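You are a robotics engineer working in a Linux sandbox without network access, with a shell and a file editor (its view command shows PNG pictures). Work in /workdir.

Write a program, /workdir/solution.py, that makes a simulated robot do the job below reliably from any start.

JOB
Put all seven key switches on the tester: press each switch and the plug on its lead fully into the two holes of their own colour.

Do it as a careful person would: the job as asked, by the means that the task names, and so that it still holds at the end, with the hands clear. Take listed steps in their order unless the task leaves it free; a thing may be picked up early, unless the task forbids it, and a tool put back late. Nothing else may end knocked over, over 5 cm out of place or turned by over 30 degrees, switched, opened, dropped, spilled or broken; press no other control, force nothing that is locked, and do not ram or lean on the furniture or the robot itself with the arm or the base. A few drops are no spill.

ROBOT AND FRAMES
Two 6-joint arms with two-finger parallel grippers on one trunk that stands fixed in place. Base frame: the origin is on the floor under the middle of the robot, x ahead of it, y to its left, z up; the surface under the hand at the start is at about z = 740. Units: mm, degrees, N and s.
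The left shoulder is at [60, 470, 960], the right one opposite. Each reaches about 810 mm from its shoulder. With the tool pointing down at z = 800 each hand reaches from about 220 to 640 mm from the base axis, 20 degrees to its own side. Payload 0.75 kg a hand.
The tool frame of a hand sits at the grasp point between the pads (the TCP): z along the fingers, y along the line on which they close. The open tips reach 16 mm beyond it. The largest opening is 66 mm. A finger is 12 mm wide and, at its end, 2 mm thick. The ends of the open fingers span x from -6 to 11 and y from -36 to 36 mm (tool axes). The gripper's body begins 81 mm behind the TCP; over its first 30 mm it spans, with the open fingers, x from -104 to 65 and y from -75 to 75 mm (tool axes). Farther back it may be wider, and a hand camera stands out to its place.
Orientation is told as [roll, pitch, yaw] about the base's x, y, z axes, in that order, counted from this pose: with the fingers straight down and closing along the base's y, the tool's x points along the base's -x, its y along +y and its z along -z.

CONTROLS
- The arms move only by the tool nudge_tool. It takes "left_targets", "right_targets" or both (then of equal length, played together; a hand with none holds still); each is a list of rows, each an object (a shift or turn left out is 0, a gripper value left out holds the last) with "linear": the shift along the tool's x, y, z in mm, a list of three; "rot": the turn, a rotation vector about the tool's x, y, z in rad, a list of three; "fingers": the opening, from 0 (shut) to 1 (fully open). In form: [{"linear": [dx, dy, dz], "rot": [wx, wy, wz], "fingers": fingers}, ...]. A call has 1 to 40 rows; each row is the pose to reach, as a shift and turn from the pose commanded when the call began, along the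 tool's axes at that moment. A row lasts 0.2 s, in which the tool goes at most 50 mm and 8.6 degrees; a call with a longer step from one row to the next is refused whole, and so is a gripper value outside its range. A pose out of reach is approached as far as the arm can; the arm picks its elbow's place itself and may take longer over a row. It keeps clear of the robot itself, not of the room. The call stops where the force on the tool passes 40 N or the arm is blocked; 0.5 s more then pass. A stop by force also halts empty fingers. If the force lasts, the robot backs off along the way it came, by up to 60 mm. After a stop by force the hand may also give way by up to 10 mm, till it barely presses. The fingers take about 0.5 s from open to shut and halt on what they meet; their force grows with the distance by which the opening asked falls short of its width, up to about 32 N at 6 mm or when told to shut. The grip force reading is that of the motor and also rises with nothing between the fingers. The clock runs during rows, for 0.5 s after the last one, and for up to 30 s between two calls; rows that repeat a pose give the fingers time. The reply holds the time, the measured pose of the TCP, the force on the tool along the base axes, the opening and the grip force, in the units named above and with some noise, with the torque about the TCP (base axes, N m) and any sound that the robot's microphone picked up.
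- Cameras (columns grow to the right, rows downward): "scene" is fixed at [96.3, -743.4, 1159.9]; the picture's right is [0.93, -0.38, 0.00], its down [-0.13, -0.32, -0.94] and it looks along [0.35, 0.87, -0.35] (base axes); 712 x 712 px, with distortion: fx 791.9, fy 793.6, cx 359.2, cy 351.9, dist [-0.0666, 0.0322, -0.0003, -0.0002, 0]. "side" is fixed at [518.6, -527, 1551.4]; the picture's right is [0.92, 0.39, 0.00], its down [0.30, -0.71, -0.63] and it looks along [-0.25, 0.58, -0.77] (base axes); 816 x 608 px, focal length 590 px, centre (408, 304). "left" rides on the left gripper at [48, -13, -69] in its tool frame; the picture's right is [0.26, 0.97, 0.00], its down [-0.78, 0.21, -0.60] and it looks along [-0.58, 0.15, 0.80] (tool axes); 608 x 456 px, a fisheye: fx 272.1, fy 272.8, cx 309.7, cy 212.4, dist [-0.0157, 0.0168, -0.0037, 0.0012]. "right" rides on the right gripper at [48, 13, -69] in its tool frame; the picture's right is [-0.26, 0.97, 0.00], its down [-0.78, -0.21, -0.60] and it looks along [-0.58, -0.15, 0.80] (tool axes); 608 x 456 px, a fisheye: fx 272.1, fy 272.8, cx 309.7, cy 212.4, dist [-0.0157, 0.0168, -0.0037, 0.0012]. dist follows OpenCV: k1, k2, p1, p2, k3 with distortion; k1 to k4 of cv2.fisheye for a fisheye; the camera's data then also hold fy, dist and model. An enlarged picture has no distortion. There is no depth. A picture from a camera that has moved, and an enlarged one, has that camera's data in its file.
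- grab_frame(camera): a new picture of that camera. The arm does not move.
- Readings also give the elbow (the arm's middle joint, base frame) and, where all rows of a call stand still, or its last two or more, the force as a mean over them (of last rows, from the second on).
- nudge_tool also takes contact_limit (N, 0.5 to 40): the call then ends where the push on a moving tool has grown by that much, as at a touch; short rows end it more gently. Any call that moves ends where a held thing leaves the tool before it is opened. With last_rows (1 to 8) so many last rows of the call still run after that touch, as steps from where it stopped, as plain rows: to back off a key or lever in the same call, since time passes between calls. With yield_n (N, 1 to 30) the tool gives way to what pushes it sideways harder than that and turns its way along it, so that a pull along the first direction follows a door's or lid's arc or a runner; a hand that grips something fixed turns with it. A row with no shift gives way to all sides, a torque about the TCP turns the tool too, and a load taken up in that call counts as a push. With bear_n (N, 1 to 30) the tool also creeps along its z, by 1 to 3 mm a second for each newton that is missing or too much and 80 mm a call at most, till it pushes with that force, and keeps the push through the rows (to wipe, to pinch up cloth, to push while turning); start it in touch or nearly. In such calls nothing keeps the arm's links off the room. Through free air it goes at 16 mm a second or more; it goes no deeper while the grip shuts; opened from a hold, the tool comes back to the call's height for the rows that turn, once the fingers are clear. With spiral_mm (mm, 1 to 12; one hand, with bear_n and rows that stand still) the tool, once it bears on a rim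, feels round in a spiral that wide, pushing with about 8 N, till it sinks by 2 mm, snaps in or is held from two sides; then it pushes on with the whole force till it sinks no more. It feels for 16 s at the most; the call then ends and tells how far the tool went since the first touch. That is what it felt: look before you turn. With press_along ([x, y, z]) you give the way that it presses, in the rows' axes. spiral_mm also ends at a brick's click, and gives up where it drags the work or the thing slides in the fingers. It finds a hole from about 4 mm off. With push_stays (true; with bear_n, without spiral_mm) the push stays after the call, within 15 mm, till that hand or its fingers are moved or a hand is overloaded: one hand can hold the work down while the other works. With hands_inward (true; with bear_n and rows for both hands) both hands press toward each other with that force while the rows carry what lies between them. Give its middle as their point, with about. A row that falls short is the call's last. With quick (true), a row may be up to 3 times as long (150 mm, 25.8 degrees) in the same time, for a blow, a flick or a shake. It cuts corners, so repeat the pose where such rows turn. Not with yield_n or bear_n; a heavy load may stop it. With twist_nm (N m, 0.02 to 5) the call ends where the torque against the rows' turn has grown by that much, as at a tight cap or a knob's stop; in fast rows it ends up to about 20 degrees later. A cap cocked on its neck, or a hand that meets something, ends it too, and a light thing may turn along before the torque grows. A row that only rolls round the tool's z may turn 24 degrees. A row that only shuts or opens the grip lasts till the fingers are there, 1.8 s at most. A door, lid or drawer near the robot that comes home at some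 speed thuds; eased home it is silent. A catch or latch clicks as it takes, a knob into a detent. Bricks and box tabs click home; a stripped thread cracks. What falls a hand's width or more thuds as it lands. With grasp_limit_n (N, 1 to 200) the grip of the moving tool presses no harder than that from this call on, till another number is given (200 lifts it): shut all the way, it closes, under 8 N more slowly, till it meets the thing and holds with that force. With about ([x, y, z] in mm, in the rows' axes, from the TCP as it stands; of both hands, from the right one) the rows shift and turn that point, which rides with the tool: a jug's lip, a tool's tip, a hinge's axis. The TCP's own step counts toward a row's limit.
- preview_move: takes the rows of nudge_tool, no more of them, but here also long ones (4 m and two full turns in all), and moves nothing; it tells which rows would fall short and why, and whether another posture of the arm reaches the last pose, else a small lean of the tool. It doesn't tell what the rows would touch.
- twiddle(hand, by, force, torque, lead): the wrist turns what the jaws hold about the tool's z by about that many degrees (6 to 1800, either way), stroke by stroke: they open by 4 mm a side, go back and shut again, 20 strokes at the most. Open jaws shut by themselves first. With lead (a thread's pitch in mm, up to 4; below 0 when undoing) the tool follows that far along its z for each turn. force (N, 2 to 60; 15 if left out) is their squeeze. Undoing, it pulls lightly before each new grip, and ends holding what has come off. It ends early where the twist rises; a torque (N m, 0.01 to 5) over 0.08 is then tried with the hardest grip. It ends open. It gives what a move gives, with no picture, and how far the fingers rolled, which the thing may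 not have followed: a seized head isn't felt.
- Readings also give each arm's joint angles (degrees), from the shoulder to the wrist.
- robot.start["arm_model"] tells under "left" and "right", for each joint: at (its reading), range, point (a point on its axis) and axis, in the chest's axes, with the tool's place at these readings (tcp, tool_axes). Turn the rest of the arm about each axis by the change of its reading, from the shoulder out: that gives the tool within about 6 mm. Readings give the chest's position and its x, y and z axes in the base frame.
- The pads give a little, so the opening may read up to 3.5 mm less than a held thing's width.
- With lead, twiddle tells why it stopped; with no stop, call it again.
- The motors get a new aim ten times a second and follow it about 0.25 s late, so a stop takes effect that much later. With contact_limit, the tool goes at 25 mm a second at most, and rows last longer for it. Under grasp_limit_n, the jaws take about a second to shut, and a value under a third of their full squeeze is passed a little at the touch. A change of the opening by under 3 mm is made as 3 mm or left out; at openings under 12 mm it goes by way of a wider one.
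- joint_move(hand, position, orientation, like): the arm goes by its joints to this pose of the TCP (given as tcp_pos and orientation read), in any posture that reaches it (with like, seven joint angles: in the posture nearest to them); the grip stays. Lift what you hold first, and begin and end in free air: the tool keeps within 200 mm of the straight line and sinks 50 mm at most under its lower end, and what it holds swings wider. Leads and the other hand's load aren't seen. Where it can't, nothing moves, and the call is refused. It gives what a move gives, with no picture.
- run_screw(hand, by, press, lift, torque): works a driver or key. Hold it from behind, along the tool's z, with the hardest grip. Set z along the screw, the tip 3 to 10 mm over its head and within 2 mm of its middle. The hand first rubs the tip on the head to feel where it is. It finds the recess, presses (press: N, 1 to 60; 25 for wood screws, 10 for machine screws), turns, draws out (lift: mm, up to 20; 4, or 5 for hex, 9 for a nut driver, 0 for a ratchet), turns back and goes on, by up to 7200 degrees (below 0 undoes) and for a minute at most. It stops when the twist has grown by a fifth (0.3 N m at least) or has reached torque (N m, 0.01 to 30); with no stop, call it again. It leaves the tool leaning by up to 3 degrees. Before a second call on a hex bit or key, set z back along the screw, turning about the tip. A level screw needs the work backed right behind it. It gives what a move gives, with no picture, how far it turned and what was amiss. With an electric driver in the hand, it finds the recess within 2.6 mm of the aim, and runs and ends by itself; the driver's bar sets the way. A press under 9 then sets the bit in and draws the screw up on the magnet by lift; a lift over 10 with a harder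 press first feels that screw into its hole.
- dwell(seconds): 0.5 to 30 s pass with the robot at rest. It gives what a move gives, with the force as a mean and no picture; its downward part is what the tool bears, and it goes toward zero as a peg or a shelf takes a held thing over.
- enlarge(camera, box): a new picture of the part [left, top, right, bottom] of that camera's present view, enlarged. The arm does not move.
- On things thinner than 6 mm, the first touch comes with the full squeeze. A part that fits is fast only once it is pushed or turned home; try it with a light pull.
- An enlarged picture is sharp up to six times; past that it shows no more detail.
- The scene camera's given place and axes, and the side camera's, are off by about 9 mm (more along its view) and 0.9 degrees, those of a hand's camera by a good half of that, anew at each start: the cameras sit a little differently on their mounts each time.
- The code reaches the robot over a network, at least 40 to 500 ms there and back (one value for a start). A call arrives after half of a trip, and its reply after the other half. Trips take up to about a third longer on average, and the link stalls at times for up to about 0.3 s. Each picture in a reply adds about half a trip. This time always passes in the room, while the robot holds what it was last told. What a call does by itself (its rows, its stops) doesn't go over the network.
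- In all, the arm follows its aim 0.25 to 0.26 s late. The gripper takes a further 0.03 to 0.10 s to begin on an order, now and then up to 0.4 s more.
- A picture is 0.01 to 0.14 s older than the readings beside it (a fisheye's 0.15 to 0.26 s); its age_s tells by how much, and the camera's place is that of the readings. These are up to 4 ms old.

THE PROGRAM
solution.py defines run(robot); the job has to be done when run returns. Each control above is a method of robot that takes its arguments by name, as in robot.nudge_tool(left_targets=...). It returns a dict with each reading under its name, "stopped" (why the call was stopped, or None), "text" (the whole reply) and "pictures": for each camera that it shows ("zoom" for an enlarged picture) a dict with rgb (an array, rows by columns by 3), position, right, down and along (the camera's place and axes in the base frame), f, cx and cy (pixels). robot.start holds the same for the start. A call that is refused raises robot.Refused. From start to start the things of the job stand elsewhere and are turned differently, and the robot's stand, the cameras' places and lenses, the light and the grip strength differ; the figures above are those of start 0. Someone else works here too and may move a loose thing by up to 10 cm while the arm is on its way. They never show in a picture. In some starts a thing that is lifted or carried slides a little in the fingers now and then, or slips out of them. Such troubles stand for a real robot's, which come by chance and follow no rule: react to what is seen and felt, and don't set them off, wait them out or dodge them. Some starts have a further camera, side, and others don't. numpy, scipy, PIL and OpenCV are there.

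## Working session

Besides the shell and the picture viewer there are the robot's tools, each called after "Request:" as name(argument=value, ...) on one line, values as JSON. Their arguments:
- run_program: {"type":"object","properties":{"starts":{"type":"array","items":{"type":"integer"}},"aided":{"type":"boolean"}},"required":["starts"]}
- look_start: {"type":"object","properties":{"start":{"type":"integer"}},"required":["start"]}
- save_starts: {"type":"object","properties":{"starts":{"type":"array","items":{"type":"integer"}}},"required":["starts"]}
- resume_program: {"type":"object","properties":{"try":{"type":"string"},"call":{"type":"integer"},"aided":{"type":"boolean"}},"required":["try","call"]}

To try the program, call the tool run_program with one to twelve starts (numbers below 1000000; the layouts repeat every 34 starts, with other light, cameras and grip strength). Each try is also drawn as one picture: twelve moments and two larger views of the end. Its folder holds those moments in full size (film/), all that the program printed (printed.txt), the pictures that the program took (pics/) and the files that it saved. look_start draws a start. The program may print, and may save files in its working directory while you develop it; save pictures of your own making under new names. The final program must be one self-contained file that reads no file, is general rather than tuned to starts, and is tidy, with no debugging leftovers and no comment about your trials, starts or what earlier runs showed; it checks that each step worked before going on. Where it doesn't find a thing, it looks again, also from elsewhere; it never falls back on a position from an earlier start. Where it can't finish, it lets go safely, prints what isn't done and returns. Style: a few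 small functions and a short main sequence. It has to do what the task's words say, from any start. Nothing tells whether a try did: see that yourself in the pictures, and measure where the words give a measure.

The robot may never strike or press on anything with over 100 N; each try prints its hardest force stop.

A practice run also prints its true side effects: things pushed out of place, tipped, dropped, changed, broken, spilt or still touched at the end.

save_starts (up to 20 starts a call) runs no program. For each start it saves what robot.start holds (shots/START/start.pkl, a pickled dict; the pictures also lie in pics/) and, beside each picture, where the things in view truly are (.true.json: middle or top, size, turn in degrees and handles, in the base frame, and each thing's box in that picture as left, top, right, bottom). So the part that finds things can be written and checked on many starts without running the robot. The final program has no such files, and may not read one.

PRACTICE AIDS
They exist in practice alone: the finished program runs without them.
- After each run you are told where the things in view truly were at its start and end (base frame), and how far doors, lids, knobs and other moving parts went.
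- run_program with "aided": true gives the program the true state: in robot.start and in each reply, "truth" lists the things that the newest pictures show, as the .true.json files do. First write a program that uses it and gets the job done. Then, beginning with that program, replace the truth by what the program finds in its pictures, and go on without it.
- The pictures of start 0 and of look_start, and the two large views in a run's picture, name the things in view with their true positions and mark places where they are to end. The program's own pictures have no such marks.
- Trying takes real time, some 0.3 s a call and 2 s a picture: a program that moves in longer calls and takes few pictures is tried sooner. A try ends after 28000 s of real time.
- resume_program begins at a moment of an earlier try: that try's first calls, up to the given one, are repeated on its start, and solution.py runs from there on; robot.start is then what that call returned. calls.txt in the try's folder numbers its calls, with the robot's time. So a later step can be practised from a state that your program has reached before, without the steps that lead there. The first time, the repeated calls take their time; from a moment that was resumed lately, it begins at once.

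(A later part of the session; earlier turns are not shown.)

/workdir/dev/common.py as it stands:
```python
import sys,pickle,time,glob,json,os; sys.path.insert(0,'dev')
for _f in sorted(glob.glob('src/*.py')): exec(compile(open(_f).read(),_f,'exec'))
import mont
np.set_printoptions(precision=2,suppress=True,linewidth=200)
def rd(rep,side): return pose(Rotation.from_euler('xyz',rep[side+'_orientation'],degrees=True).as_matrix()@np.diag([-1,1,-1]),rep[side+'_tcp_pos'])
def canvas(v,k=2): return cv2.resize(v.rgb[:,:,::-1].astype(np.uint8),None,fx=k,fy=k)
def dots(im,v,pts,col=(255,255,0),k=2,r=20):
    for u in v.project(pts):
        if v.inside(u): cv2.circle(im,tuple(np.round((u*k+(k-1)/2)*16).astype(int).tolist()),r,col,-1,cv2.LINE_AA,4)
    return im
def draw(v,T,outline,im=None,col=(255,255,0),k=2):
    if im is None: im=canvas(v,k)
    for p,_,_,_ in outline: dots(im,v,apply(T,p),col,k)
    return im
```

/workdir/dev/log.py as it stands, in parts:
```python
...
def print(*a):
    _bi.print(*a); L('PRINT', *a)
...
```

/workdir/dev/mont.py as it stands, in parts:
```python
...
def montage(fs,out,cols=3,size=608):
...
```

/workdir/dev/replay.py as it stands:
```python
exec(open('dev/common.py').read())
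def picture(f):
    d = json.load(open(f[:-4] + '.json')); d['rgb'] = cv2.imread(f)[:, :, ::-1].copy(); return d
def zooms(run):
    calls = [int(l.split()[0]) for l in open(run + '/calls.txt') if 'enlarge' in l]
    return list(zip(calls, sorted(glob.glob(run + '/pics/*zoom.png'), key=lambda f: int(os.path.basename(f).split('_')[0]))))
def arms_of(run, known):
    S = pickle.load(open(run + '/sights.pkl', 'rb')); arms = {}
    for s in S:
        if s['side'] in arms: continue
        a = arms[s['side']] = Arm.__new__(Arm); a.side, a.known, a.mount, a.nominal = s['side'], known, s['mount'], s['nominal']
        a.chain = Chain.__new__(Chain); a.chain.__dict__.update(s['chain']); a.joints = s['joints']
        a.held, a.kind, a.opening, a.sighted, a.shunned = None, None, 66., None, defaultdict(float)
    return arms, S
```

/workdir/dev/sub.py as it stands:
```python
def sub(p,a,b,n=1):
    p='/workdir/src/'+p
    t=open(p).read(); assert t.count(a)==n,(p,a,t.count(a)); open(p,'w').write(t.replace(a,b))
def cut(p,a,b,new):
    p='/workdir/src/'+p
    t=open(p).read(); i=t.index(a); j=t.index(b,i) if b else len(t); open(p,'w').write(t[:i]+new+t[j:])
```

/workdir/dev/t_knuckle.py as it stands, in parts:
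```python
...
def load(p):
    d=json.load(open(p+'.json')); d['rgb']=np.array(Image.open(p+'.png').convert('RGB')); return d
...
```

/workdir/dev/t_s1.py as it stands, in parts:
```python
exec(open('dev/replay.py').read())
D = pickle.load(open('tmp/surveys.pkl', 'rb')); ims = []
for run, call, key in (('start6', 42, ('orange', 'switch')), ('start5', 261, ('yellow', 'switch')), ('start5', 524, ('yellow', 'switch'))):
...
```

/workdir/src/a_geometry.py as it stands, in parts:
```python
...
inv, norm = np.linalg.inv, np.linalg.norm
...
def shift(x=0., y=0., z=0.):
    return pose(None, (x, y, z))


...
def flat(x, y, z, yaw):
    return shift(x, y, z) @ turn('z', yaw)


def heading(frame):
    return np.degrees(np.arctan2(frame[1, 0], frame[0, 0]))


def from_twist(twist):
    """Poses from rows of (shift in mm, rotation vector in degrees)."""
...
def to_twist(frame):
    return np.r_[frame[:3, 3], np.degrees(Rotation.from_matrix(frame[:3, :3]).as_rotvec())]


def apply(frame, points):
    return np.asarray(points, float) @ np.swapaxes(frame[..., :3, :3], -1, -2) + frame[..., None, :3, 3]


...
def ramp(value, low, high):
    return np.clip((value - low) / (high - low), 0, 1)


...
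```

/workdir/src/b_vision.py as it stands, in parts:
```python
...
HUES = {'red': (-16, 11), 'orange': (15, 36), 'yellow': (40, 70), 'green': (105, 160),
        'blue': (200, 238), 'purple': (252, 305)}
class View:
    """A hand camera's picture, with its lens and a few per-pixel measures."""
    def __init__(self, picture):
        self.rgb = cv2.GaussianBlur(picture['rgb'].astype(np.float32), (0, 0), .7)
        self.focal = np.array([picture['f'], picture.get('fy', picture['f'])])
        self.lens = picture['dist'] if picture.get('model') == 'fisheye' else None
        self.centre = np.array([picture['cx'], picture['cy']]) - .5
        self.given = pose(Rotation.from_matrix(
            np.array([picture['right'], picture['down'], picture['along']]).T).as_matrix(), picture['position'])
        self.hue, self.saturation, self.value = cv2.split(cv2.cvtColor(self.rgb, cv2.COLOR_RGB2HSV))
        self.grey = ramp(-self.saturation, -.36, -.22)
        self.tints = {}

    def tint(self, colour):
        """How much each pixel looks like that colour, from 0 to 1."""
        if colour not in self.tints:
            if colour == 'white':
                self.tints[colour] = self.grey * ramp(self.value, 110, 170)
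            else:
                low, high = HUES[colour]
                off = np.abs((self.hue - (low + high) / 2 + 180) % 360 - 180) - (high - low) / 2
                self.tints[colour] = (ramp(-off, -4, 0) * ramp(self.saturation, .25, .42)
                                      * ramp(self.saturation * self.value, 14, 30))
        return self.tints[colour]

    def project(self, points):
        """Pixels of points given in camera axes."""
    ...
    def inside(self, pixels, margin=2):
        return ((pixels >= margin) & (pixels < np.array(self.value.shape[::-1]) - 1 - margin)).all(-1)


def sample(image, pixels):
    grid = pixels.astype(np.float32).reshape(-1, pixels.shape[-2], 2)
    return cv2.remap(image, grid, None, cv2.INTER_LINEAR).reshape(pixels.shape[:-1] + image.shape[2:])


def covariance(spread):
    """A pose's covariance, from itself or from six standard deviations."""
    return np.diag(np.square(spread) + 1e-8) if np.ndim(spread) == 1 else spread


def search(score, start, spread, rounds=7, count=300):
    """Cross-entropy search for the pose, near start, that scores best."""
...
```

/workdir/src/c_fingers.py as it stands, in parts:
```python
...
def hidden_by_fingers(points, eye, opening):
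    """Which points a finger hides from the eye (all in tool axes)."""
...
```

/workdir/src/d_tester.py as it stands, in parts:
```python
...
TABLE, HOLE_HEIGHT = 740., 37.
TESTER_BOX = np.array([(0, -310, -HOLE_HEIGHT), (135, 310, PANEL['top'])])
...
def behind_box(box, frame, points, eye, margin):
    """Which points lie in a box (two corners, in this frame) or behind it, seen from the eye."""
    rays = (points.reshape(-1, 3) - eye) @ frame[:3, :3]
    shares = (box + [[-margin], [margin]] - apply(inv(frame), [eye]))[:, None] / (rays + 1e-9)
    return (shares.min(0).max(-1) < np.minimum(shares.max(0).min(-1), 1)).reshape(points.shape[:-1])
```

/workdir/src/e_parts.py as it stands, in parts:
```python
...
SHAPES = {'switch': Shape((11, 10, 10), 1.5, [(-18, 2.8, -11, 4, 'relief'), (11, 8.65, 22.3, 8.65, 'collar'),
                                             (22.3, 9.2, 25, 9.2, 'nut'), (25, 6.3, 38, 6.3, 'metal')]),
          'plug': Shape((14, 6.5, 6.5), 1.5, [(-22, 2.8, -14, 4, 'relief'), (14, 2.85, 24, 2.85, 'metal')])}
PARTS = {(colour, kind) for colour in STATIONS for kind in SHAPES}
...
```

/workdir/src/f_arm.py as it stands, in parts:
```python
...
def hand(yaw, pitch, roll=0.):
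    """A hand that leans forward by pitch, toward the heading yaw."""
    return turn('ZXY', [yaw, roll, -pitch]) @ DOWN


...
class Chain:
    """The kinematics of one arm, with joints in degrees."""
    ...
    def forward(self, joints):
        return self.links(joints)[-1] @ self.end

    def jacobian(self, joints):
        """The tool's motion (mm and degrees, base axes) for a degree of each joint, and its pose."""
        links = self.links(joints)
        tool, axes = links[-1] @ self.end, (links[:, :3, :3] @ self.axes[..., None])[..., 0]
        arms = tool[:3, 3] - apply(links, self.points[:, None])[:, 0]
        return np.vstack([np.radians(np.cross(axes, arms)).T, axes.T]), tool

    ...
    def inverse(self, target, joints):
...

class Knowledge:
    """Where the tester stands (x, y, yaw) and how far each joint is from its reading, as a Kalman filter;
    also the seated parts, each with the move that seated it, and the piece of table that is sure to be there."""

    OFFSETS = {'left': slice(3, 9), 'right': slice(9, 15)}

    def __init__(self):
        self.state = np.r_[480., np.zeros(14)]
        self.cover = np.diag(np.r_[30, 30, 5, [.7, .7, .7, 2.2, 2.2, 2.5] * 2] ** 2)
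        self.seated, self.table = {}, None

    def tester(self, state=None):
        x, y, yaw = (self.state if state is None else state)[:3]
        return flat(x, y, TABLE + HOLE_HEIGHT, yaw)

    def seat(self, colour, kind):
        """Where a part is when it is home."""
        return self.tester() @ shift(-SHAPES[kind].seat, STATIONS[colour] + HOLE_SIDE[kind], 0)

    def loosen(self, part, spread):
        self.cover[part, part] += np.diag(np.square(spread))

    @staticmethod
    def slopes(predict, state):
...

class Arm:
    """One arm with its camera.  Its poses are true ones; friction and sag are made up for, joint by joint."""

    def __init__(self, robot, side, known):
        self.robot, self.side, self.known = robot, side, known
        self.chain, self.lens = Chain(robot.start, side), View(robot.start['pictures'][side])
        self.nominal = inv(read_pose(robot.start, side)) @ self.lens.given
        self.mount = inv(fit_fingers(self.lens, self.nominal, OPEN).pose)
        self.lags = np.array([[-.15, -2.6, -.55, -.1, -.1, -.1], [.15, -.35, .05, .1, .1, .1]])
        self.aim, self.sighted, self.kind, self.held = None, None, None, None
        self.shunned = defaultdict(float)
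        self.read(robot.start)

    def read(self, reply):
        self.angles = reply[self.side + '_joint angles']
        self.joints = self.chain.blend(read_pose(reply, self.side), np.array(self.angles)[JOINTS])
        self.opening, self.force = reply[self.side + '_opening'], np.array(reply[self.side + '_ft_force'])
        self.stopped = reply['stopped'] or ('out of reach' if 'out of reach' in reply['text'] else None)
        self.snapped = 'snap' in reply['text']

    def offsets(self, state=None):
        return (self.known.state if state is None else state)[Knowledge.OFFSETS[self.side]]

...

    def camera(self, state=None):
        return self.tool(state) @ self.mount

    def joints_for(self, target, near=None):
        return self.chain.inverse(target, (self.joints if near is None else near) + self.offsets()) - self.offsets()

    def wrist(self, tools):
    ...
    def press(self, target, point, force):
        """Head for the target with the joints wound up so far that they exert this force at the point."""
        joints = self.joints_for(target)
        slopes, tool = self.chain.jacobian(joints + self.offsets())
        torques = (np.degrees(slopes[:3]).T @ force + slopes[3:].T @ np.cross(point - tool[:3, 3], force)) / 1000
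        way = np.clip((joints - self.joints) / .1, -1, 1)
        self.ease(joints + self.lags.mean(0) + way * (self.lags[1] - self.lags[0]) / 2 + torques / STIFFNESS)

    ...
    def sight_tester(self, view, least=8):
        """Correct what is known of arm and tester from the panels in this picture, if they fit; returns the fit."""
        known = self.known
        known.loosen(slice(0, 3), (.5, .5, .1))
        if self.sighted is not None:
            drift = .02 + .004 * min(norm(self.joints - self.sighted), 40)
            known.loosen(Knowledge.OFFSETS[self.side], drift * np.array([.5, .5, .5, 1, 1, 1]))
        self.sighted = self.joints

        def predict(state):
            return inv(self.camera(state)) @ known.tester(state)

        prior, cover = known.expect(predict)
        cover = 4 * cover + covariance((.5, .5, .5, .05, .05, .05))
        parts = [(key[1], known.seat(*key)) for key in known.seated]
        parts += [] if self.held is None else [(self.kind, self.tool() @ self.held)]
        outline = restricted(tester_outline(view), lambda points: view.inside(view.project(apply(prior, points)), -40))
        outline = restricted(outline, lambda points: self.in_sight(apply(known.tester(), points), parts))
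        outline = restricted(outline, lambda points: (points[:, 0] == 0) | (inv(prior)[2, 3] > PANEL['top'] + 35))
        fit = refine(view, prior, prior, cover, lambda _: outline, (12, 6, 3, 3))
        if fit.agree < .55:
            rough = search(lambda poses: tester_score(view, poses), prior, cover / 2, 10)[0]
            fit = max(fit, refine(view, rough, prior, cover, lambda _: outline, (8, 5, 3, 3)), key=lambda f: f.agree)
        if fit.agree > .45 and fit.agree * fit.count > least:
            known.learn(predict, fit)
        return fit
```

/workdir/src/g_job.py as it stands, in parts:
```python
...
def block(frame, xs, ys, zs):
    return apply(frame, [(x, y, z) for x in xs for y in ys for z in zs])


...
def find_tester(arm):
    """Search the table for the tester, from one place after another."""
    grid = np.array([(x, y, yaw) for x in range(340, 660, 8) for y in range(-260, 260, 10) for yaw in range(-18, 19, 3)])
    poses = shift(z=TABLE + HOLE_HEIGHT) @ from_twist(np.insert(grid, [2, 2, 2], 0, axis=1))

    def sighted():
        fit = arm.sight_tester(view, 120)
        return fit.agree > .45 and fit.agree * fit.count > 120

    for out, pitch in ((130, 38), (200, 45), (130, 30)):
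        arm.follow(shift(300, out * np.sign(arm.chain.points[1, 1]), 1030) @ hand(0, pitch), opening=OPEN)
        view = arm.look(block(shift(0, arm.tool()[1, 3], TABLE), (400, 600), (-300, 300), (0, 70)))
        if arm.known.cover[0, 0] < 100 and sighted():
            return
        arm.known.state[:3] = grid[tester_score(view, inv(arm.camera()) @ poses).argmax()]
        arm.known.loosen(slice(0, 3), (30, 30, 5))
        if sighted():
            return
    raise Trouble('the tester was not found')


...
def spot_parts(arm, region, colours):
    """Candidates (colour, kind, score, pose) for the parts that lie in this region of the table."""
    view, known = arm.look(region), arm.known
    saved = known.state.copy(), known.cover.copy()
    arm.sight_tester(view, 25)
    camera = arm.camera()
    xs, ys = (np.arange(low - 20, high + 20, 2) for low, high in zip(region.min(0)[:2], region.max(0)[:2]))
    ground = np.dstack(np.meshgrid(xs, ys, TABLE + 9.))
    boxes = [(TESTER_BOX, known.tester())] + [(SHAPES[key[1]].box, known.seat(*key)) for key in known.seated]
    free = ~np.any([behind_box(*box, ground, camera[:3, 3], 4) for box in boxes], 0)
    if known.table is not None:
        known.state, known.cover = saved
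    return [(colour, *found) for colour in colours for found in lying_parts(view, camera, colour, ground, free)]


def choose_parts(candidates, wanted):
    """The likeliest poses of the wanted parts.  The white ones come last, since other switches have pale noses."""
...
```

View /workdir/tmp/m.png

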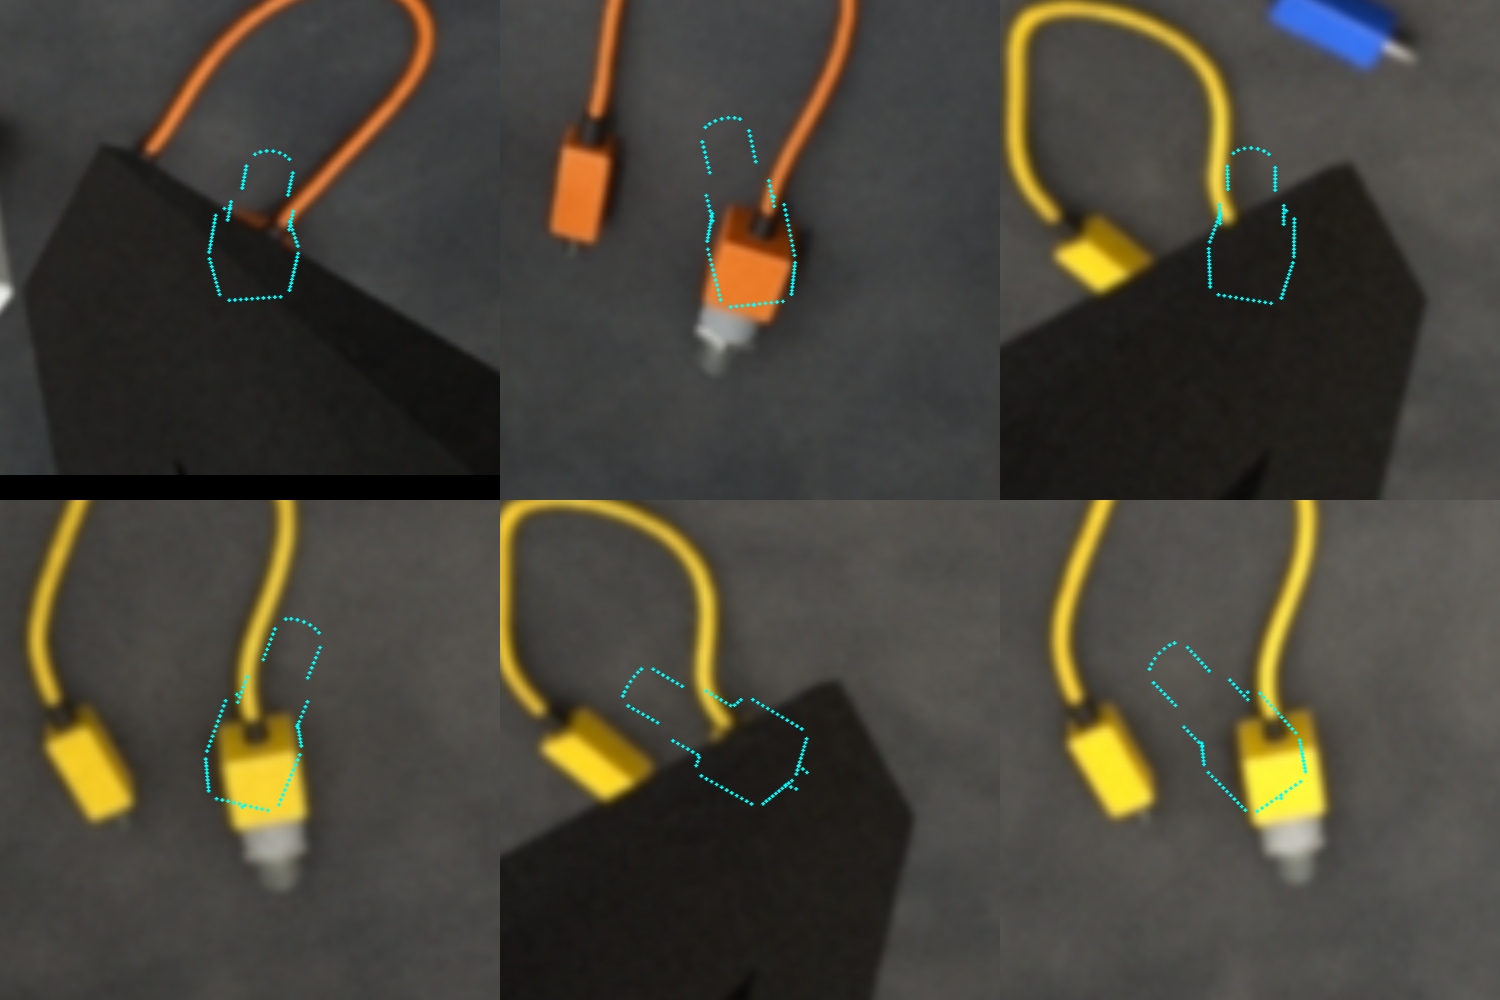

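```bash
cd /workdir; cat > dev/t_s2.py <<'EOF'
exec(open('dev/replay.py').read())
D = pickle.load(open('tmp/surveys.pkl', 'rb'))
old_score = part_score
exec(open('dev/newscore.py').read())
grid = from_twist([(x, y, 0, 0, 0, a) for x in range(-8, 9, 2) for y in range(-8, 9, 2) for a in range(0, 360, 10)])
yaws = np.array([heading(g) for g in grid])
rows = []; seen = set()
for d in D:
    for z, cam, tool in d['views']:
        v = None
        for key, fr in d['parts'].items():
            tag = (d['run'], key, tuple(np.round(fr[:2, 3] / 25)), tuple(np.round(cam[:2, 3] / 50)))
            if tag in seen or (d['run'][-1] == '5' and d['call'] > 530): continue
            v = v or View(picture(z))
            pts = block(fr, (-30, 0, 30), (-12, 12), (0,))
            if not v.inside(v.project(apply(inv(cam), pts)), 5).all() or hidden_by_fingers(apply(inv(tool), pts), (inv(tool) @ cam)[:3, 3], 66).any(): continue
            seen.add(tag)
            if abs(heading(fr)) > 70: fr = flat(*fr[:3, 3], 0)
            out = []
            for fn in (old_score, part_score):
                s = fn(v, inv(cam) @ fr @ grid, *key); other = 'plug' if key[1] == 'switch' else 'switch'
                o = fn(v, inv(cam) @ shift(z=SHAPES[other].half[2] - SHAPES[key[1]].half[2]) @ fr @ grid, key[0], other).max()
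                out += [s[np.abs(yaws) < 35].max(), s[np.abs(yaws) < 35].max() - s[np.abs(yaws) > 55].max(), s.max() - o]
            rows.append((key, z, np.array(out), fr, cam))
for kind in SHAPES:
    for white in (0, 1):
        A = np.array([r[2] for r in rows if r[0][1] == kind and (r[0][0] == 'white') == white])
        print(kind, 'white' if white else 'colour', len(A), '\n  min', A.min(0), '\n  5% ', np.percentile(A, 5, axis=0), '\n  med', np.median(A, 0))
ims = []
for key, z, o, fr, cam in sorted(rows, key=lambda r: min(r[2][4], r[2][5]))[:12]:
    v = View(picture(z)); u = v.project(apply(inv(cam), [fr[:3, 3]]))[0]
    im = cv2.copyMakeBorder(canvas(v, 3), 300, 300, 300, 300, 0); x, y = (u * 3 + 300).astype(int); im = im[y - 150:y + 150, x - 150:x + 150].copy()
    cv2.putText(im, '%s %s' % (key[1], o[3:]), (3, 14), 0, .45, (0, 255, 255)); ims.append(im)
mont.montage(ims, 'tmp/m.png', 4, 300)
EOF
cat > dev/newscore.py <<'EOF'
def part_score(view, poses, colour, kind):
    """How well a part would fill its colour's patch at each of these poses (part to camera)."""
    shape, tint, axes = SHAPES[kind], view.tint(colour), np.eye(3)
    eyes, total, length = inv(poses)[:, :3, 3], 0, 1e-6

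    def seen(image, points):
        return sample(image, view.project(apply(poses, points)))

    for i, j, k in ((0, 1, 2), (1, 2, 0), (2, 0, 1)):
        for a, b in ((-1, -1), (-1, 1), (1, -1), (1, 1)):
            rim = shape.half[i] * ((a * eyes[:, j] > shape.half[j]) != (b * eyes[:, k] > shape.half[k]))
            if rim.any():
                diagonal = a * axes[j] + b * axes[k]
                points = (diagonal + np.array([[-.7], [0], [.7]]) * axes[i]) * shape.half
                total = total + rim * (seen(tint, points - 2.2 * diagonal) - seen(tint, points + 1.8 * diagonal)).mean(1)
                length = length + rim
    rear, front = -shape.half[0], shape.half[0]
    across = seen(tint, [(rear - d, y * (.5 + d / 24), -.1 * d) for d in (12, 17, 22) for y in np.arange(-7.5, 8, 1.5)]).reshape(-1, 3, 11)
    lead = (across[..., 3:-3] - np.maximum(across[..., :-6], across[..., 6:])).max(2).mean(1)
    behind, ahead = [(rear - d, 0, 1) for d in (3, 5)], [(front + d, 0, shape.rounds[1][1]) for d in (4, 6, 8)]
    contrast = np.log((seen(view.value * view.grey, ahead).mean(1) + 30) / (seen(view.value, behind).mean(1) + 30))
    return total / length + .25 * lead + .15 * np.clip(contrast, -1, 1) - .1 * seen(tint, [(shape.tip + 3, 0, 0)])[:, 0]
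EOF
time python3 dev/t_s2.py
```

```text
switch colour 74 
  min [ 0.87 -0.08  0.12  0.9   0.13  0.2 ] 
  5%  [0.97 0.06 0.18 1.08 0.21 0.27] 
  med [1.22 0.22 0.39 1.34 0.38 0.44]
switch white 19 
  min [0.91 0.07 0.15 1.01 0.09 0.14] 
  5%  [0.91 0.15 0.18 1.03 0.27 0.2 ] 
  med [1.06 0.21 0.26 1.18 0.33 0.31]
plug colour 106 
  min [ 0.96  0.09  0.03  0.8   0.26 -0.07] 
  5%  [1.03 0.2  0.09 1.03 0.34 0.08] 
  med [1.2  0.3  0.4  1.29 0.42 0.39]
plug white 19 
  min [0.99 0.19 0.31 1.1  0.28 0.38] 
  5%  [1.01 0.21 0.31 1.1  0.3  0.38] 
  med [1.09 0.24 0.4  1.23 0.33 0.44]
real	0m21.641s
user	0m21.173s
sys	0m0.781s
```

View /workdir/tmp/m.png

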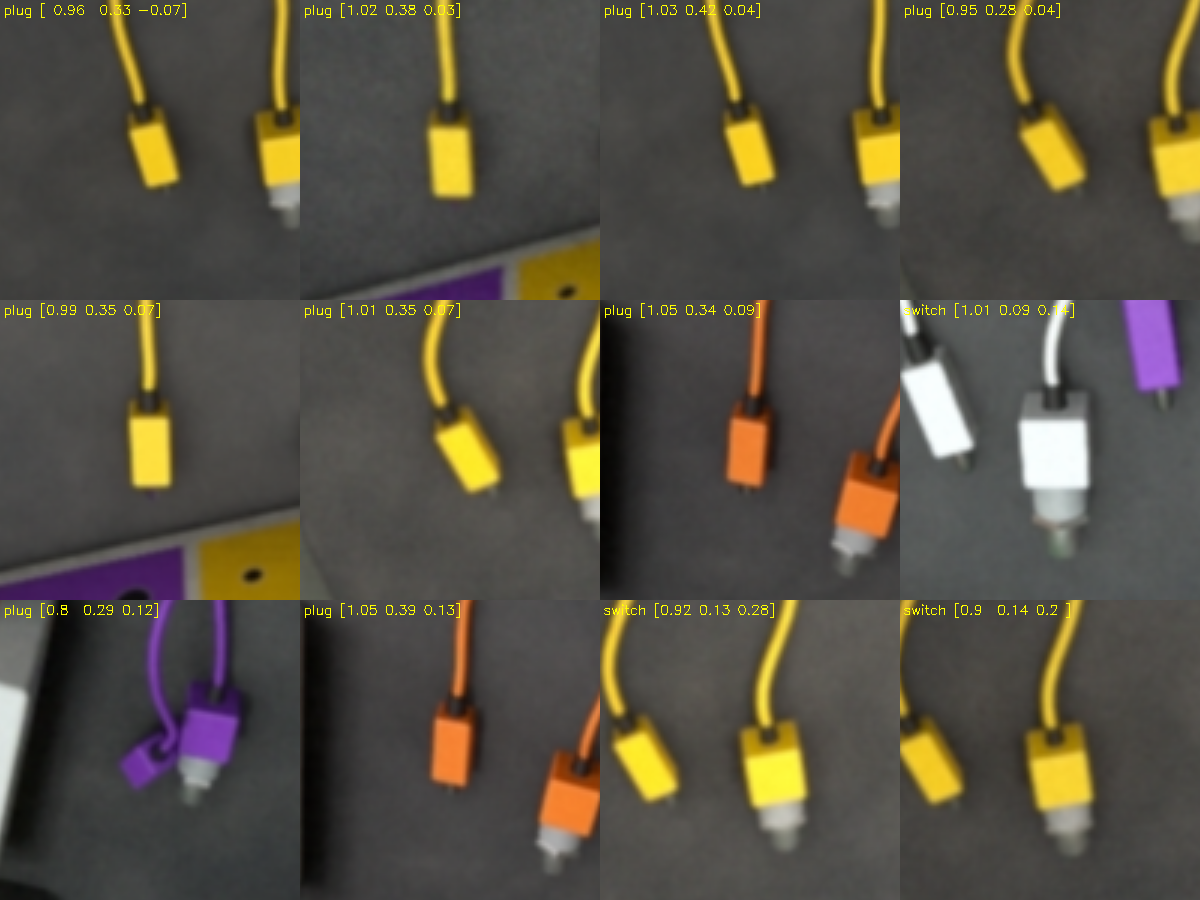

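```bash
cd /workdir; cat >> dev/newscore.py <<'EOF'
def tint(self, colour):
    if colour not in self.tints:
        if colour == 'white':
            self.tints[colour] = self.grey * ramp(self.value, 110, 170)
        else:
            low, high = HUES[colour]
            off = np.abs((self.hue - (low + high) / 2 + 180) % 360 - 180) - (high - low) / 2
            chroma = ramp(-off, -4, 0) * self.saturation * self.value
            self.tints[colour] = (ramp(self.saturation, .25, .42) * ramp(chroma, 14, 30)
                                  * ramp(chroma / (cv2.dilate(chroma, np.ones((K, K))) + 1), LO, HI))
    return self.tints[colour]
View.tint = tint
K, LO, HI = eval(sys.argv[1])
EOF
for p in "7,.15,.35" "7,.25,.45" "5,.3,.55"; do echo $p; python3 dev/t_s2.py $p | grep -A2 colour; done
```

```text
7,.15,.35
switch colour 74 
  min [0.96 0.07 0.12 1.05 0.22 0.29] 
  5%  [1.03 0.14 0.27 1.14 0.28 0.35] 
--
plug colour 106 
  min [1.02 0.07 0.28 0.8  0.27 0.13] 
  5%  [1.11 0.19 0.32 1.17 0.33 0.32] 
7,.25,.45
switch colour 74 
  min [0.96 0.1  0.12 1.11 0.29 0.25] 
  5%  [1.1  0.16 0.32 1.21 0.31 0.36] 
--
plug colour 106 
  min [1.   0.03 0.26 0.74 0.26 0.1 ] 
  5%  [1.09 0.19 0.35 1.19 0.32 0.34] 
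5,.3,.55
switch colour 74 
  min [0.96 0.1  0.12 1.11 0.3  0.23] 
  5%  [1.1  0.16 0.33 1.21 0.32 0.37] 
--
plug colour 106 
  min [1.02 0.04 0.28 0.71 0.21 0.05] 
  5%  [1.07 0.2  0.36 1.17 0.32 0.34] 
```

```bash
cd /workdir; cat > dev/t_ekf.py <<'EOF'
exec(open('dev/replay.py').read())
def run_filter(S, mode, tn, sag, L, fl, grav=0):
    N = 3 + 2 * 20; sl = {'left': 3, 'right': 23}
    ch = {}
    for s in S:
        if s['side'] not in ch: c = ch[s['side']] = Chain.__new__(Chain); c.__dict__.update(s['chain'])
    t0 = ch[S[0]['side']].forward(S[0]['joints']) @ S[0]['mount'] @ S[0]['pose']
    x = np.r_[t0[0, 3], t0[1, 3], heading(t0), np.zeros(40)]
    sg = sag * np.array([.5, 1, 1, 1, 1, 1])
    P = np.diag(np.r_[30, 30, 5, np.tile(np.r_[1.2, .7, .8, 2.5, 2.2, 2.2, sg, fl * np.r_[1, 1, 1, .5, .5, .5], grav, grav], 2)] ** 2 + 1e-10)
    last = {}; out = []
    for s in S:
        o = sl[s['side']]; c = ch[s['side']]; q = s['joints']
        d = min(norm(q - last.get(s['side'], q)), 40); last[s['side']] = q
        P[:3, :3] += np.diag(np.square(tn * np.array([1, 1, .2])))
        if mode == 'old': P[o:o + 6, o:o + 6] += np.diag(np.square((.02 + .004 * d) * np.array([.5, .5, .5, 1, 1, 1])))
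        else:
            k = np.exp(-(d + .5) / L); K = np.ones(N); K[o + 6:o + 12] = k
            x = x * K; P = P * K * K[:, None]; P[o + 6:o + 12, o + 6:o + 12] += np.diag(sg ** 2 * (1 - k * k))
        reach = norm((c.forward(q) @ shift(z=-110))[:2, 3] - c.points[1, :2]) / 400 - 1
        def tool(x): return c.forward(q + x[o:o + 6] + x[o + 6:o + 12] + reach * np.r_[0, x[o + 18], x[o + 19], 0, 0, 0]) @ from_twist(x[o + 12:o + 18])
        def pred(x): return inv(tool(x) @ s['mount']) @ flat(x[0], x[1], 777, x[2])
        act = [0, 1, 2, *range(o, o + 20)]
        e = (inv(s['mount'] @ pred(x)) - inv(s['mount'] @ s['pose']))[:3, 3]
        st = x.copy()
        for _ in range(2 if len(out) < 8 else 1):
            back = inv(pred(st)); J = np.zeros((6, N))
            for i in act: J[:, i] = to_twist(back @ pred(st + 1e-3 * np.eye(N)[i])) / 1e-3
            G = P @ J.T @ inv(J @ P @ J.T + s['cover'])
            st = x + G @ (to_twist(back @ s['pose']) + J @ (st - x))
        before = inv(s['mount'] @ pred(x))[:3, 3]
        x, P = st, P - G @ J @ P
        out.append((s['caller'], norm(e) if s['count'] > 100 else np.nan, norm(before - inv(s['mount'] @ pred(x))[:3, 3]), x[:3].copy()))
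    return out
for run in sys.argv[1:]:
    S = pickle.load(open(run + '/sights.pkl', 'rb'))
    S = [s for s in S if s['call'] < 620]
    for args in (('old', .5, 0, 1, 0), ('new', .1, .15, 40, 1), ('new', .1, .15, 40, 1, .5), ('new', .1, .1, 40, 1, .5), ('new', .1, .25, 100, 1, .5)):
        o = run_filter(S, *args)[4:]
        f = lambda name, i: np.nanpercentile([r[i] for r in o if r[0] == name], (50, 90, 100))
        print(run[-6:], '%-32s' % str(args), 'station', f('sight_station', 1), 'survey', f('spot_parts', 1), 'held', f('sight_held', 2), 'tester range', np.ptp([r[3] for r in o[10:]], axis=0))
EOF
time python3 dev/t_ekf.py runs/027_*
```

```text
start5 ('old', 0.5, 0, 1, 0)            station [ 1.78  4.02 11.86] survey [2.51 3.21 4.59] held [0.59 1.23 1.38] tester range [5.25 6.05 1.81]
start5 ('new', 0.1, 0.15, 40, 1)        station [0.78 2.2  6.05] survey [1.36 1.9  4.05] held [0.56 1.16 1.8 ] tester range [1.77 2.75 0.34]
start5 ('new', 0.1, 0.15, 40, 1, 0.5)   station [0.8  1.8  6.77] survey [1.28 1.79 4.11] held [0.58 1.2  1.42] tester range [1.75 2.86 0.32]
start5 ('new', 0.1, 0.1, 40, 1, 0.5)    station [0.81 1.61 6.57] survey [1.42 1.85 4.16] held [0.45 1.11 1.24] tester range [1.59 2.82 0.25]
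start5 ('new', 0.1, 0.25, 100, 1, 0.5)  station [1.03 2.03 7.03] survey [1.15 1.91 4.04] held [0.59 0.9  1.23] tester range [1.84 2.7  0.35]
start6 ('old', 0.5, 0, 1, 0)            station [0.75 1.72 2.49] survey [0.77 1.27 3.15] held [0.45 1.21 1.61] tester range [2.35 2.03 0.4 ]
start6 ('new', 0.1, 0.15, 40, 1)        station [0.55 1.35 2.49] survey [0.56 1.02 3.34] held [0.4  0.78 1.49] tester range [0.82 0.4  0.1 ]
start6 ('new', 0.1, 0.15, 40, 1, 0.5)   station [0.54 1.4  2.61] survey [0.57 1.01 3.33] held [0.43 0.79 1.48] tester range [0.77 0.44 0.09]
start6 ('new', 0.1, 0.1, 40, 1, 0.5)    station [0.56 1.59 2.58] survey [0.6  1.02 3.36] held [0.38 0.78 1.44] tester range [0.98 0.55 0.08]
start6 ('new', 0.1, 0.25, 100, 1, 0.5)  station [0.64 1.51 2.56] survey [0.58 1.02 3.32] held [0.44 0.88 1.44] tester range [0.6  0.41 0.12]
start8 ('old', 0.5, 0, 1, 0)            station [0.61 1.44 2.91] survey [1.08 1.67 8.89] held [0.43 0.84 1.08] tester range [1.18 1.73 0.41]
start8 ('new', 0.1, 0.15, 40, 1)        station [0.47 0.83 1.31] survey [0.61 1.41 8.81] held [0.37 0.75 1.  ] tester range [1.19 1.05 0.1 ]
start8 ('new', 0.1, 0.15, 40, 1, 0.5)   station [0.47 0.94 1.27] survey [0.52 1.42 8.8 ] held [0.37 0.77 1.04] tester range [1.26 0.75 0.11]
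start8 ('new', 0.1, 0.1, 40, 1, 0.5)    station [0.48 0.95 1.29] survey [0.54 1.56 8.89] held [0.36 0.73 1.04] tester range [1.42 0.8  0.11]
start8 ('new', 0.1, 0.25, 100, 1, 0.5)  station [0.52 0.89 1.4 ] survey [0.56 1.43 8.79] held [0.39 0.76 1.06] tester range [1.07 0.65 0.1 ]
start9 ('old', 0.5, 0, 1, 0)            station [1.07 2.42 4.07] survey [1.57 2.59 9.4 ] held [0.54 0.92 1.17] tester range [3.44 2.98 0.91]
start9 ('new', 0.1, 0.15, 40, 1)        station [0.52 1.21 2.07] survey [0.95 1.77 9.88] held [0.4  0.9  1.11] tester range [1.   0.99 0.16]
start9 ('new', 0.1, 0.15, 40, 1, 0.5)   station [0.61 1.55 4.23] survey [0.87 1.5  9.86] held [0.42 0.91 1.15] tester range [0.82 1.13 0.16]
start9 ('new', 0.1, 0.1, 40, 1, 0.5)    station [0.55 1.46 4.55] survey [0.9  1.6  9.95] held [0.38 0.82 1.15] tester range [1.07 1.21 0.19]
start9 ('new', 0.1, 0.25, 100, 1, 0.5)  station [0.64 1.67 4.21] survey [0.88 1.77 9.85] held [0.42 0.87 1.  ] tester range [0.64 0.92 0.15]
real	0m10.559s
user	0m10.718s
sys	0m0.040s
```

```bash
cd /workdir; cp -r src tmp/src_027; cat > tmp/e.py <<'EOF'
exec(open('/workdir/dev/sub.py').read())
sub('b_vision.py', """                self.tints[colour] = (ramp(-off, -4, 0) * ramp(self.saturation, .25, .42)
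                                      * ramp(self.saturation * self.value, 14, 30))
""", """                chroma = ramp(-off, -4, 0) * self.saturation * self.value
                share = chroma / (cv2.dilate(chroma, np.ones((7, 7))) + 1)
                self.tints[colour] = ramp(self.saturation, .25, .42) * ramp(chroma, 14, 30) * ramp(share, .2, .4)
""")
cut('e_parts.py', "def part_score", None, '''def part_score(view, poses, colour, kind):
    """How well a part explains its colour's patch, its lead and its pale nose at each pose (part to camera)."""
    shape, tint, axes = SHAPES[kind], view.tint(colour), np.eye(3)
    eyes, total, length = inv(poses)[:, :3, 3], 0, 1e-6

    def seen(image, points):
        return sample(image, view.project(apply(poses, points)))

    for i, j, k in ((0, 1, 2), (1, 2, 0), (2, 0, 1)):
        for a, b in ((-1, -1), (-1, 1), (1, -1), (1, 1)):
            rim = shape.half[i] * ((a * eyes[:, j] > shape.half[j]) != (b * eyes[:, k] > shape.half[k]))
            if rim.any():
                diagonal = a * axes[j] + b * axes[k]
                points = (diagonal + np.array([[-.7], [0], [.7]]) * axes[i]) * shape.half
                total += rim * (seen(tint, points - 2.2 * diagonal) - seen(tint, points + 1.8 * diagonal)).mean(1)
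                length += rim
    end = shape.half[0]
    fan = [(-end - d, y * (.5 + d / 24), -.1 * d) for d in (12, 17, 22) for y in np.linspace(-7.5, 7.5, 11)]
    across = seen(tint, fan).reshape(-1, 3, 11)
    lead = (across[..., 3:-3] - np.maximum(across[..., :-6], across[..., 6:])).max(2).mean(1)
    nose = seen(view.pallor, [(end + d, 0, shape.rounds[1][1]) for d in (4, 6, 8)]).mean(1)
    contrast = np.log((nose + 30) / (seen(view.value, [(-end - d, 0, 1) for d in (3, 5)]).mean(1) + 30))
    return total / length + .25 * lead + .15 * np.clip(contrast, -1, 1) - .1 * seen(tint, [(shape.tip + 3, 0, 0)])[:, 0]


def lying_parts(view, camera, colour, ground, free):
    """Ways to read this colour's patches on the free points of a 2 mm grid as parts: (kind, score, pose)."""
    eye = inv(camera)
    patch = cv2.blur(sample(view.tint(colour), view.project(apply(eye, ground))) * free, (6, 6))
    patch = cv2.GaussianBlur(patch, (0, 0), 1.5)
    grid = from_twist([(x, y, 0, 0, 0, a) for a in range(0, 360, 15) for x in (-6, -2, 2, 6) for y in (-6, -2, 2, 6)])
    for _ in range(8 if colour == 'white' else 4):
        spot = ground.reshape(-1, 3)[patch.argmax()]
        if patch.max() < .35:
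            break
        patch[norm(ground - spot, axis=-1) < 18] = 0
        for kind, shape in SHAPES.items():
            def score(poses):
                return part_score(view, eye @ poses, colour, kind)

            poses = shift(*spot[:2], TABLE + shape.half[2]) @ grid
            ratings = score(poses)
            turned = poses[:, :3, 0] @ poses[ratings.argmax(), :3, 0] < .6
            for first in (ratings.argmax(), (ratings * turned).argmax()):
                if ratings[first] > .5:
                    best, rating = search(score, poses[first], (2.5, 2.5, 0, 0, 0, 10), 3, 100)
                    yield kind, rating, best
''')
sub('b_vision.py', "        self.tints = {}\n", "        self.pallor, self.tints = self.grey * self.value, {}\n")
cut('f_arm.py', "class Knowledge:", "    def tester(self", '''class Knowledge:
    """What both arms know: the seated parts, each with its move; the piece of table that is sure to be there;
    and a Kalman filter for the tester's place (x, y, yaw) and for how far each arm is from its readings.

    An arm's errors are six offsets of its joints, six more that change with its posture, and a twist of the hand.
    """

    FIRST = {'left': 3, 'right': 21}
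    SAG = np.array([.08, .15, .15, .15, .15, .15])

    def __init__(self):
        errors = np.r_[1.2, .7, .8, 2.5, 2.2, 2.2, self.SAG, 1, 1, 1, .5, .5, .5]
        self.state, self.cover = np.r_[480., np.zeros(38)], np.diag(np.r_[30, 30, 5, errors, errors] ** 2)
        self.seated, self.table = {}, None

''')
cut('f_arm.py', "    def loosen(self", "class Arm:", '''    def doubt_tester(self, distance):
        self.cover[:3, :3] += np.diag(np.square([distance, distance, distance / 6]))

    def fade(self, side, travel):
        """Forget part of the errors that change with the posture, after the joints have turned so far."""
        part, kept = self.FIRST[side] + np.arange(6, 12), np.ones(len(self.state))
        kept[part] = np.exp(-min(travel + .5, 40) / 40)
        self.state, self.cover = self.state * kept, self.cover * kept * kept[:, None]
        self.cover[part, part] += self.SAG ** 2 * (1 - kept[part] ** 2)

    @staticmethod
    def slopes(predict, state):
        back = inv(predict(state))
        return np.array([to_twist(back @ predict(state + step)) for step in 1e-3 * np.eye(len(state))]).T / 1e-3

    def expect(self, predict):
        slopes = self.slopes(predict, self.state)
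        return predict(self.state), slopes @ self.cover @ slopes.T

    def learn(self, predict, fit):
        """Take in a measured pose; a great surprise means that the tester may have been pushed."""
        expected, cover = self.expect(predict)
        miss, state = to_twist(inv(expected) @ fit.pose), self.state
        self.doubt_tester(3 if miss @ inv(cover + fit.cover) @ miss > 60 else .1)
        for _ in range(2):
            slopes = self.slopes(predict, state)
            gain = self.cover @ slopes.T @ inv(slopes @ self.cover @ slopes.T + fit.cover)
            state = self.state + gain @ (to_twist(inv(predict(state)) @ fit.pose) + slopes @ (state - self.state))
        self.state, self.cover = state, self.cover - gain @ slopes @ self.cover


''')
sub('f_arm.py', """        self.aim, self.sighted, self.kind, self.held = None, None, None, None
        self.shunned = defaultdict(float)
        self.read(robot.start)
""", """        self.aim, self.kind, self.held, self.shunned = None, None, None, defaultdict(float)
        self.read(robot.start)
        self.sighted = self.joints
""")
cut('f_arm.py', "    def offsets(self", "    def camera(self", '''    def errors(self, state=None):
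        """What is to be added to the joints' readings, and the true tool in the axes of the modelled one."""
        offsets, sag, twist = (self.known.state if state is None else state)[Knowledge.FIRST[self.side]:][:18].reshape(3, 6)
        return offsets + sag, from_twist(twist)

    def tool(self, state=None):
        offsets, flange = self.errors(state)
        return self.chain.forward(self.joints + offsets) @ flange

''')
sub('f_arm.py', """        return self.chain.inverse(target, (self.joints if near is None else near) + self.offsets()) - self.offsets()
""", """        offsets, flange = self.errors()
        return self.chain.inverse(target @ inv(flange), (self.joints if near is None else near) + offsets) - offsets
""")
sub('f_arm.py', "self.chain.jacobian(joints + self.offsets())", "self.chain.jacobian(joints + self.errors()[0])")
cut('f_arm.py', "        known.loosen(slice(0, 3), (.5", "        self.sighted = self.joints\n\n        def predict", "        known.fade(self.side, norm(self.joints - self.sighted))\n")
sub('f_arm.py', "covariance((.5, .5, .5, .05, .05, .05))", "covariance((1.5, 1.5, 1.5, .2, .2, .2))")
sub('g_job.py', "arm.known.loosen(slice(0, 3), (30, 30, 5))", "arm.known.doubt_tester(30)")
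sub('g_job.py', "    saved = known.state.copy(), known.cover.copy()\n", "")
sub('g_job.py', """    if known.table is not None:
        known.state, known.cover = saved
""", "")
EOF
python3 tmp/e.py; cat > dev/t_s3.py <<'EOF'
exec(open('dev/replay.py').read())
D = pickle.load(open('tmp/surveys.pkl', 'rb')); t0 = time.time(); false = []; true = []; n = 0
for d in D[::int(sys.argv[1])]:
    if d['run'][-1] == '5' and d['call'] > 570: continue
    known = Knowledge(); known.state[:3] = d['state'][:3]; wanted = PARTS - d['seated']; cands = []; n += 1
    for (z, cam, tool), (back, depth) in zip(d['views'], ((230, 10), (170, 110)) * 2):
        v = View(picture(z)); region = block(shift(tool[0, 3] + back, tool[1, 3], TABLE), (-290, depth), (-165, 165), (0,))
        xs, ys = (np.arange(low - 20, high + 20, 2) for low, high in zip(region.min(0)[:2], region.max(0)[:2]))
        ground = np.dstack(np.meshgrid(xs, ys, TABLE + 9.))
        boxes = [(TESTER_BOX, known.tester())] + [(SHAPES[key[1]].box, known.seat(*key)) for key in d['seated']]
        free = ~np.any([behind_box(*box, ground, cam[:3, 3], 4) for box in boxes], 0)
        cands += [(colour, *f) for colour in {c for c, _ in wanted} for f in lying_parts(v, cam, colour, ground, free)]
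    parts = choose_parts(cands, wanted)
    for k in wanted:
        a, b = parts.get(k), d['parts'].get(k)
        if a is None or b is None or norm((a - b)[:2, 3]) > 10 or a[:3, 0] @ b[:3, 0] < .93:
            print(d['run'][-6:], d['call'], k, *[None if f is None else (f[:2, 3].round(), round(heading(f))) for f in (a, b)])
    for c, k, s, f in cands:
        if (c, k) not in wanted: continue
        if any(f is p for p in parts.values()): true.append(s)
        elif min(norm((f - p)[:2, 3]) for (cc, _), p in d['parts'].items() if cc == c) > 25: false.append((round(s, 2), c, k, f[:2, 3].round(), d['run'][-6:], d['call']))
print('per survey', (time.time() - t0) / n, 'true', np.percentile(true, (0, 1, 5, 50)))
for w in (0, 1):
    for f in sorted([f for f in false if (f[1] == 'white') == w], key=lambda f: -f[0])[:6]: print(f)
EOF
python3 dev/t_s3.py 1
```

```text
start5 162 ('purple', 'plug') None (array([498., 422.]), -27)
start5 203 ('purple', 'plug') None (array([498., 421.]), -25)
start5 237 ('purple', 'plug') None (array([498., 421.]), -26)
start5 261 ('purple', 'plug') None (array([498., 421.]), -28)
start5 261 ('yellow', 'switch') (array([ 445., -410.]), 0) (array([ 438., -412.]), 149)
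start5 287 ('purple', 'plug') None (array([498., 421.]), -25)
start5 287 ('yellow', 'switch') (array([ 444., -410.]), 1) (array([ 439., -411.]), 147)
start5 323 ('purple', 'plug') None (array([498., 421.]), -23)
start5 323 ('yellow', 'switch') (array([ 445., -410.]), 2) (array([ 439., -412.]), 148)
start5 357 ('purple', 'plug') None (array([498., 421.]), -24)
start5 357 ('yellow', 'switch') (array([ 444., -410.]), 1) (array([ 439., -411.]), -154)
start5 394 ('purple', 'plug') None (array([498., 421.]), -28)
start5 394 ('yellow', 'switch') (array([ 445., -410.]), 1) (array([ 438., -412.]), 145)
start5 438 ('purple', 'switch') (array([481., 429.]), -1) (array([473., 439.]), -1)
start5 438 ('purple', 'plug') None (array([497., 421.]), -26)
start5 438 ('yellow', 'switch') (array([ 445., -410.]), 1) (array([ 438., -411.]), -153)
start5 489 ('purple', 'switch') (array([483., 427.]), -1) (array([479., 438.]), 1)
start5 489 ('purple', 'plug') None (array([505., 421.]), -29)
start5 489 ('yellow', 'switch') (array([ 441., -405.]), 2) (array([ 435., -410.]), -154)
start5 524 ('purple', 'switch') (array([482., 427.]), -3) (array([481., 438.]), 1)
start5 524 ('purple', 'plug') None (array([503., 420.]), -25)
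start5 524 ('yellow', 'switch') (array([ 440., -403.]), -11) (array([ 433., -410.]), -155)
start5 548 ('purple', 'switch') (array([483., 427.]), -1) (array([481., 438.]), -2)
start5 548 ('purple', 'plug') None (array([505., 420.]), -29)
start5 548 ('yellow', 'switch') (array([ 334., -133.]), -17) (array([ 333., -134.]), 65)
start5 567 ('yellow', 'plug') None (array([ 363., -148.]), 18)
start5 567 ('purple', 'plug') None (array([505., 420.]), -28)
start5 567 ('yellow', 'switch') (array([ 334., -134.]), -18) (array([ 333., -134.]), 69)
start6 42 ('orange', 'switch') (array([500., 420.]), -8) (array([495., 420.]), -156)
start6 420 ('yellow', 'switch') (array([ 500., -383.]), -10) (array([ 494., -383.]), -155)
start9 18 ('yellow', 'plug') (array([373.,  -4.]), -18) (array([381.,   3.]), -15)
start9 18 ('green', 'switch') (array([442., -46.]), 12) (array([449., -38.]), 11)
per survey 0.6204714543289609 true [0.85 1.08 1.2  1.34]
(np.float64(0.84), 'purple', 'switch', array([ 255., -104.]), 'start8', 137)
(np.float64(0.83), 'purple', 'switch', array([ 253., -106.]), 'start8', 417)
(np.float64(0.83), 'purple', 'switch', array([ 252., -105.]), 'start8', 522)
(np.float64(0.82), 'purple', 'plug', array([425., 414.]), 'start5', 323)
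(np.float64(0.82), 'purple', 'switch', array([ 253., -105.]), 'start8', 452)
(np.float64(0.81), 'purple', 'plug', array([421., 424.]), 'start5', 162)
(np.float64(0.8), 'white', 'plug', array([307., 308.]), 'start5', 18)
(np.float64(0.75), 'white', 'switch', array([304., 308.]), 'start5', 18)
(np.float64(0.74), 'white', 'switch', array([309., 309.]), 'start5', 18)
(np.float64(0.74), 'white', 'plug', array([357., 275.]), 'start5', 203)
(np.float64(0.74), 'white', 'plug', array([360., 262.]), 'start5', 203)
(np.float64(0.73), 'white', 'plug', array([347., 218.]), 'start5', 203)
```

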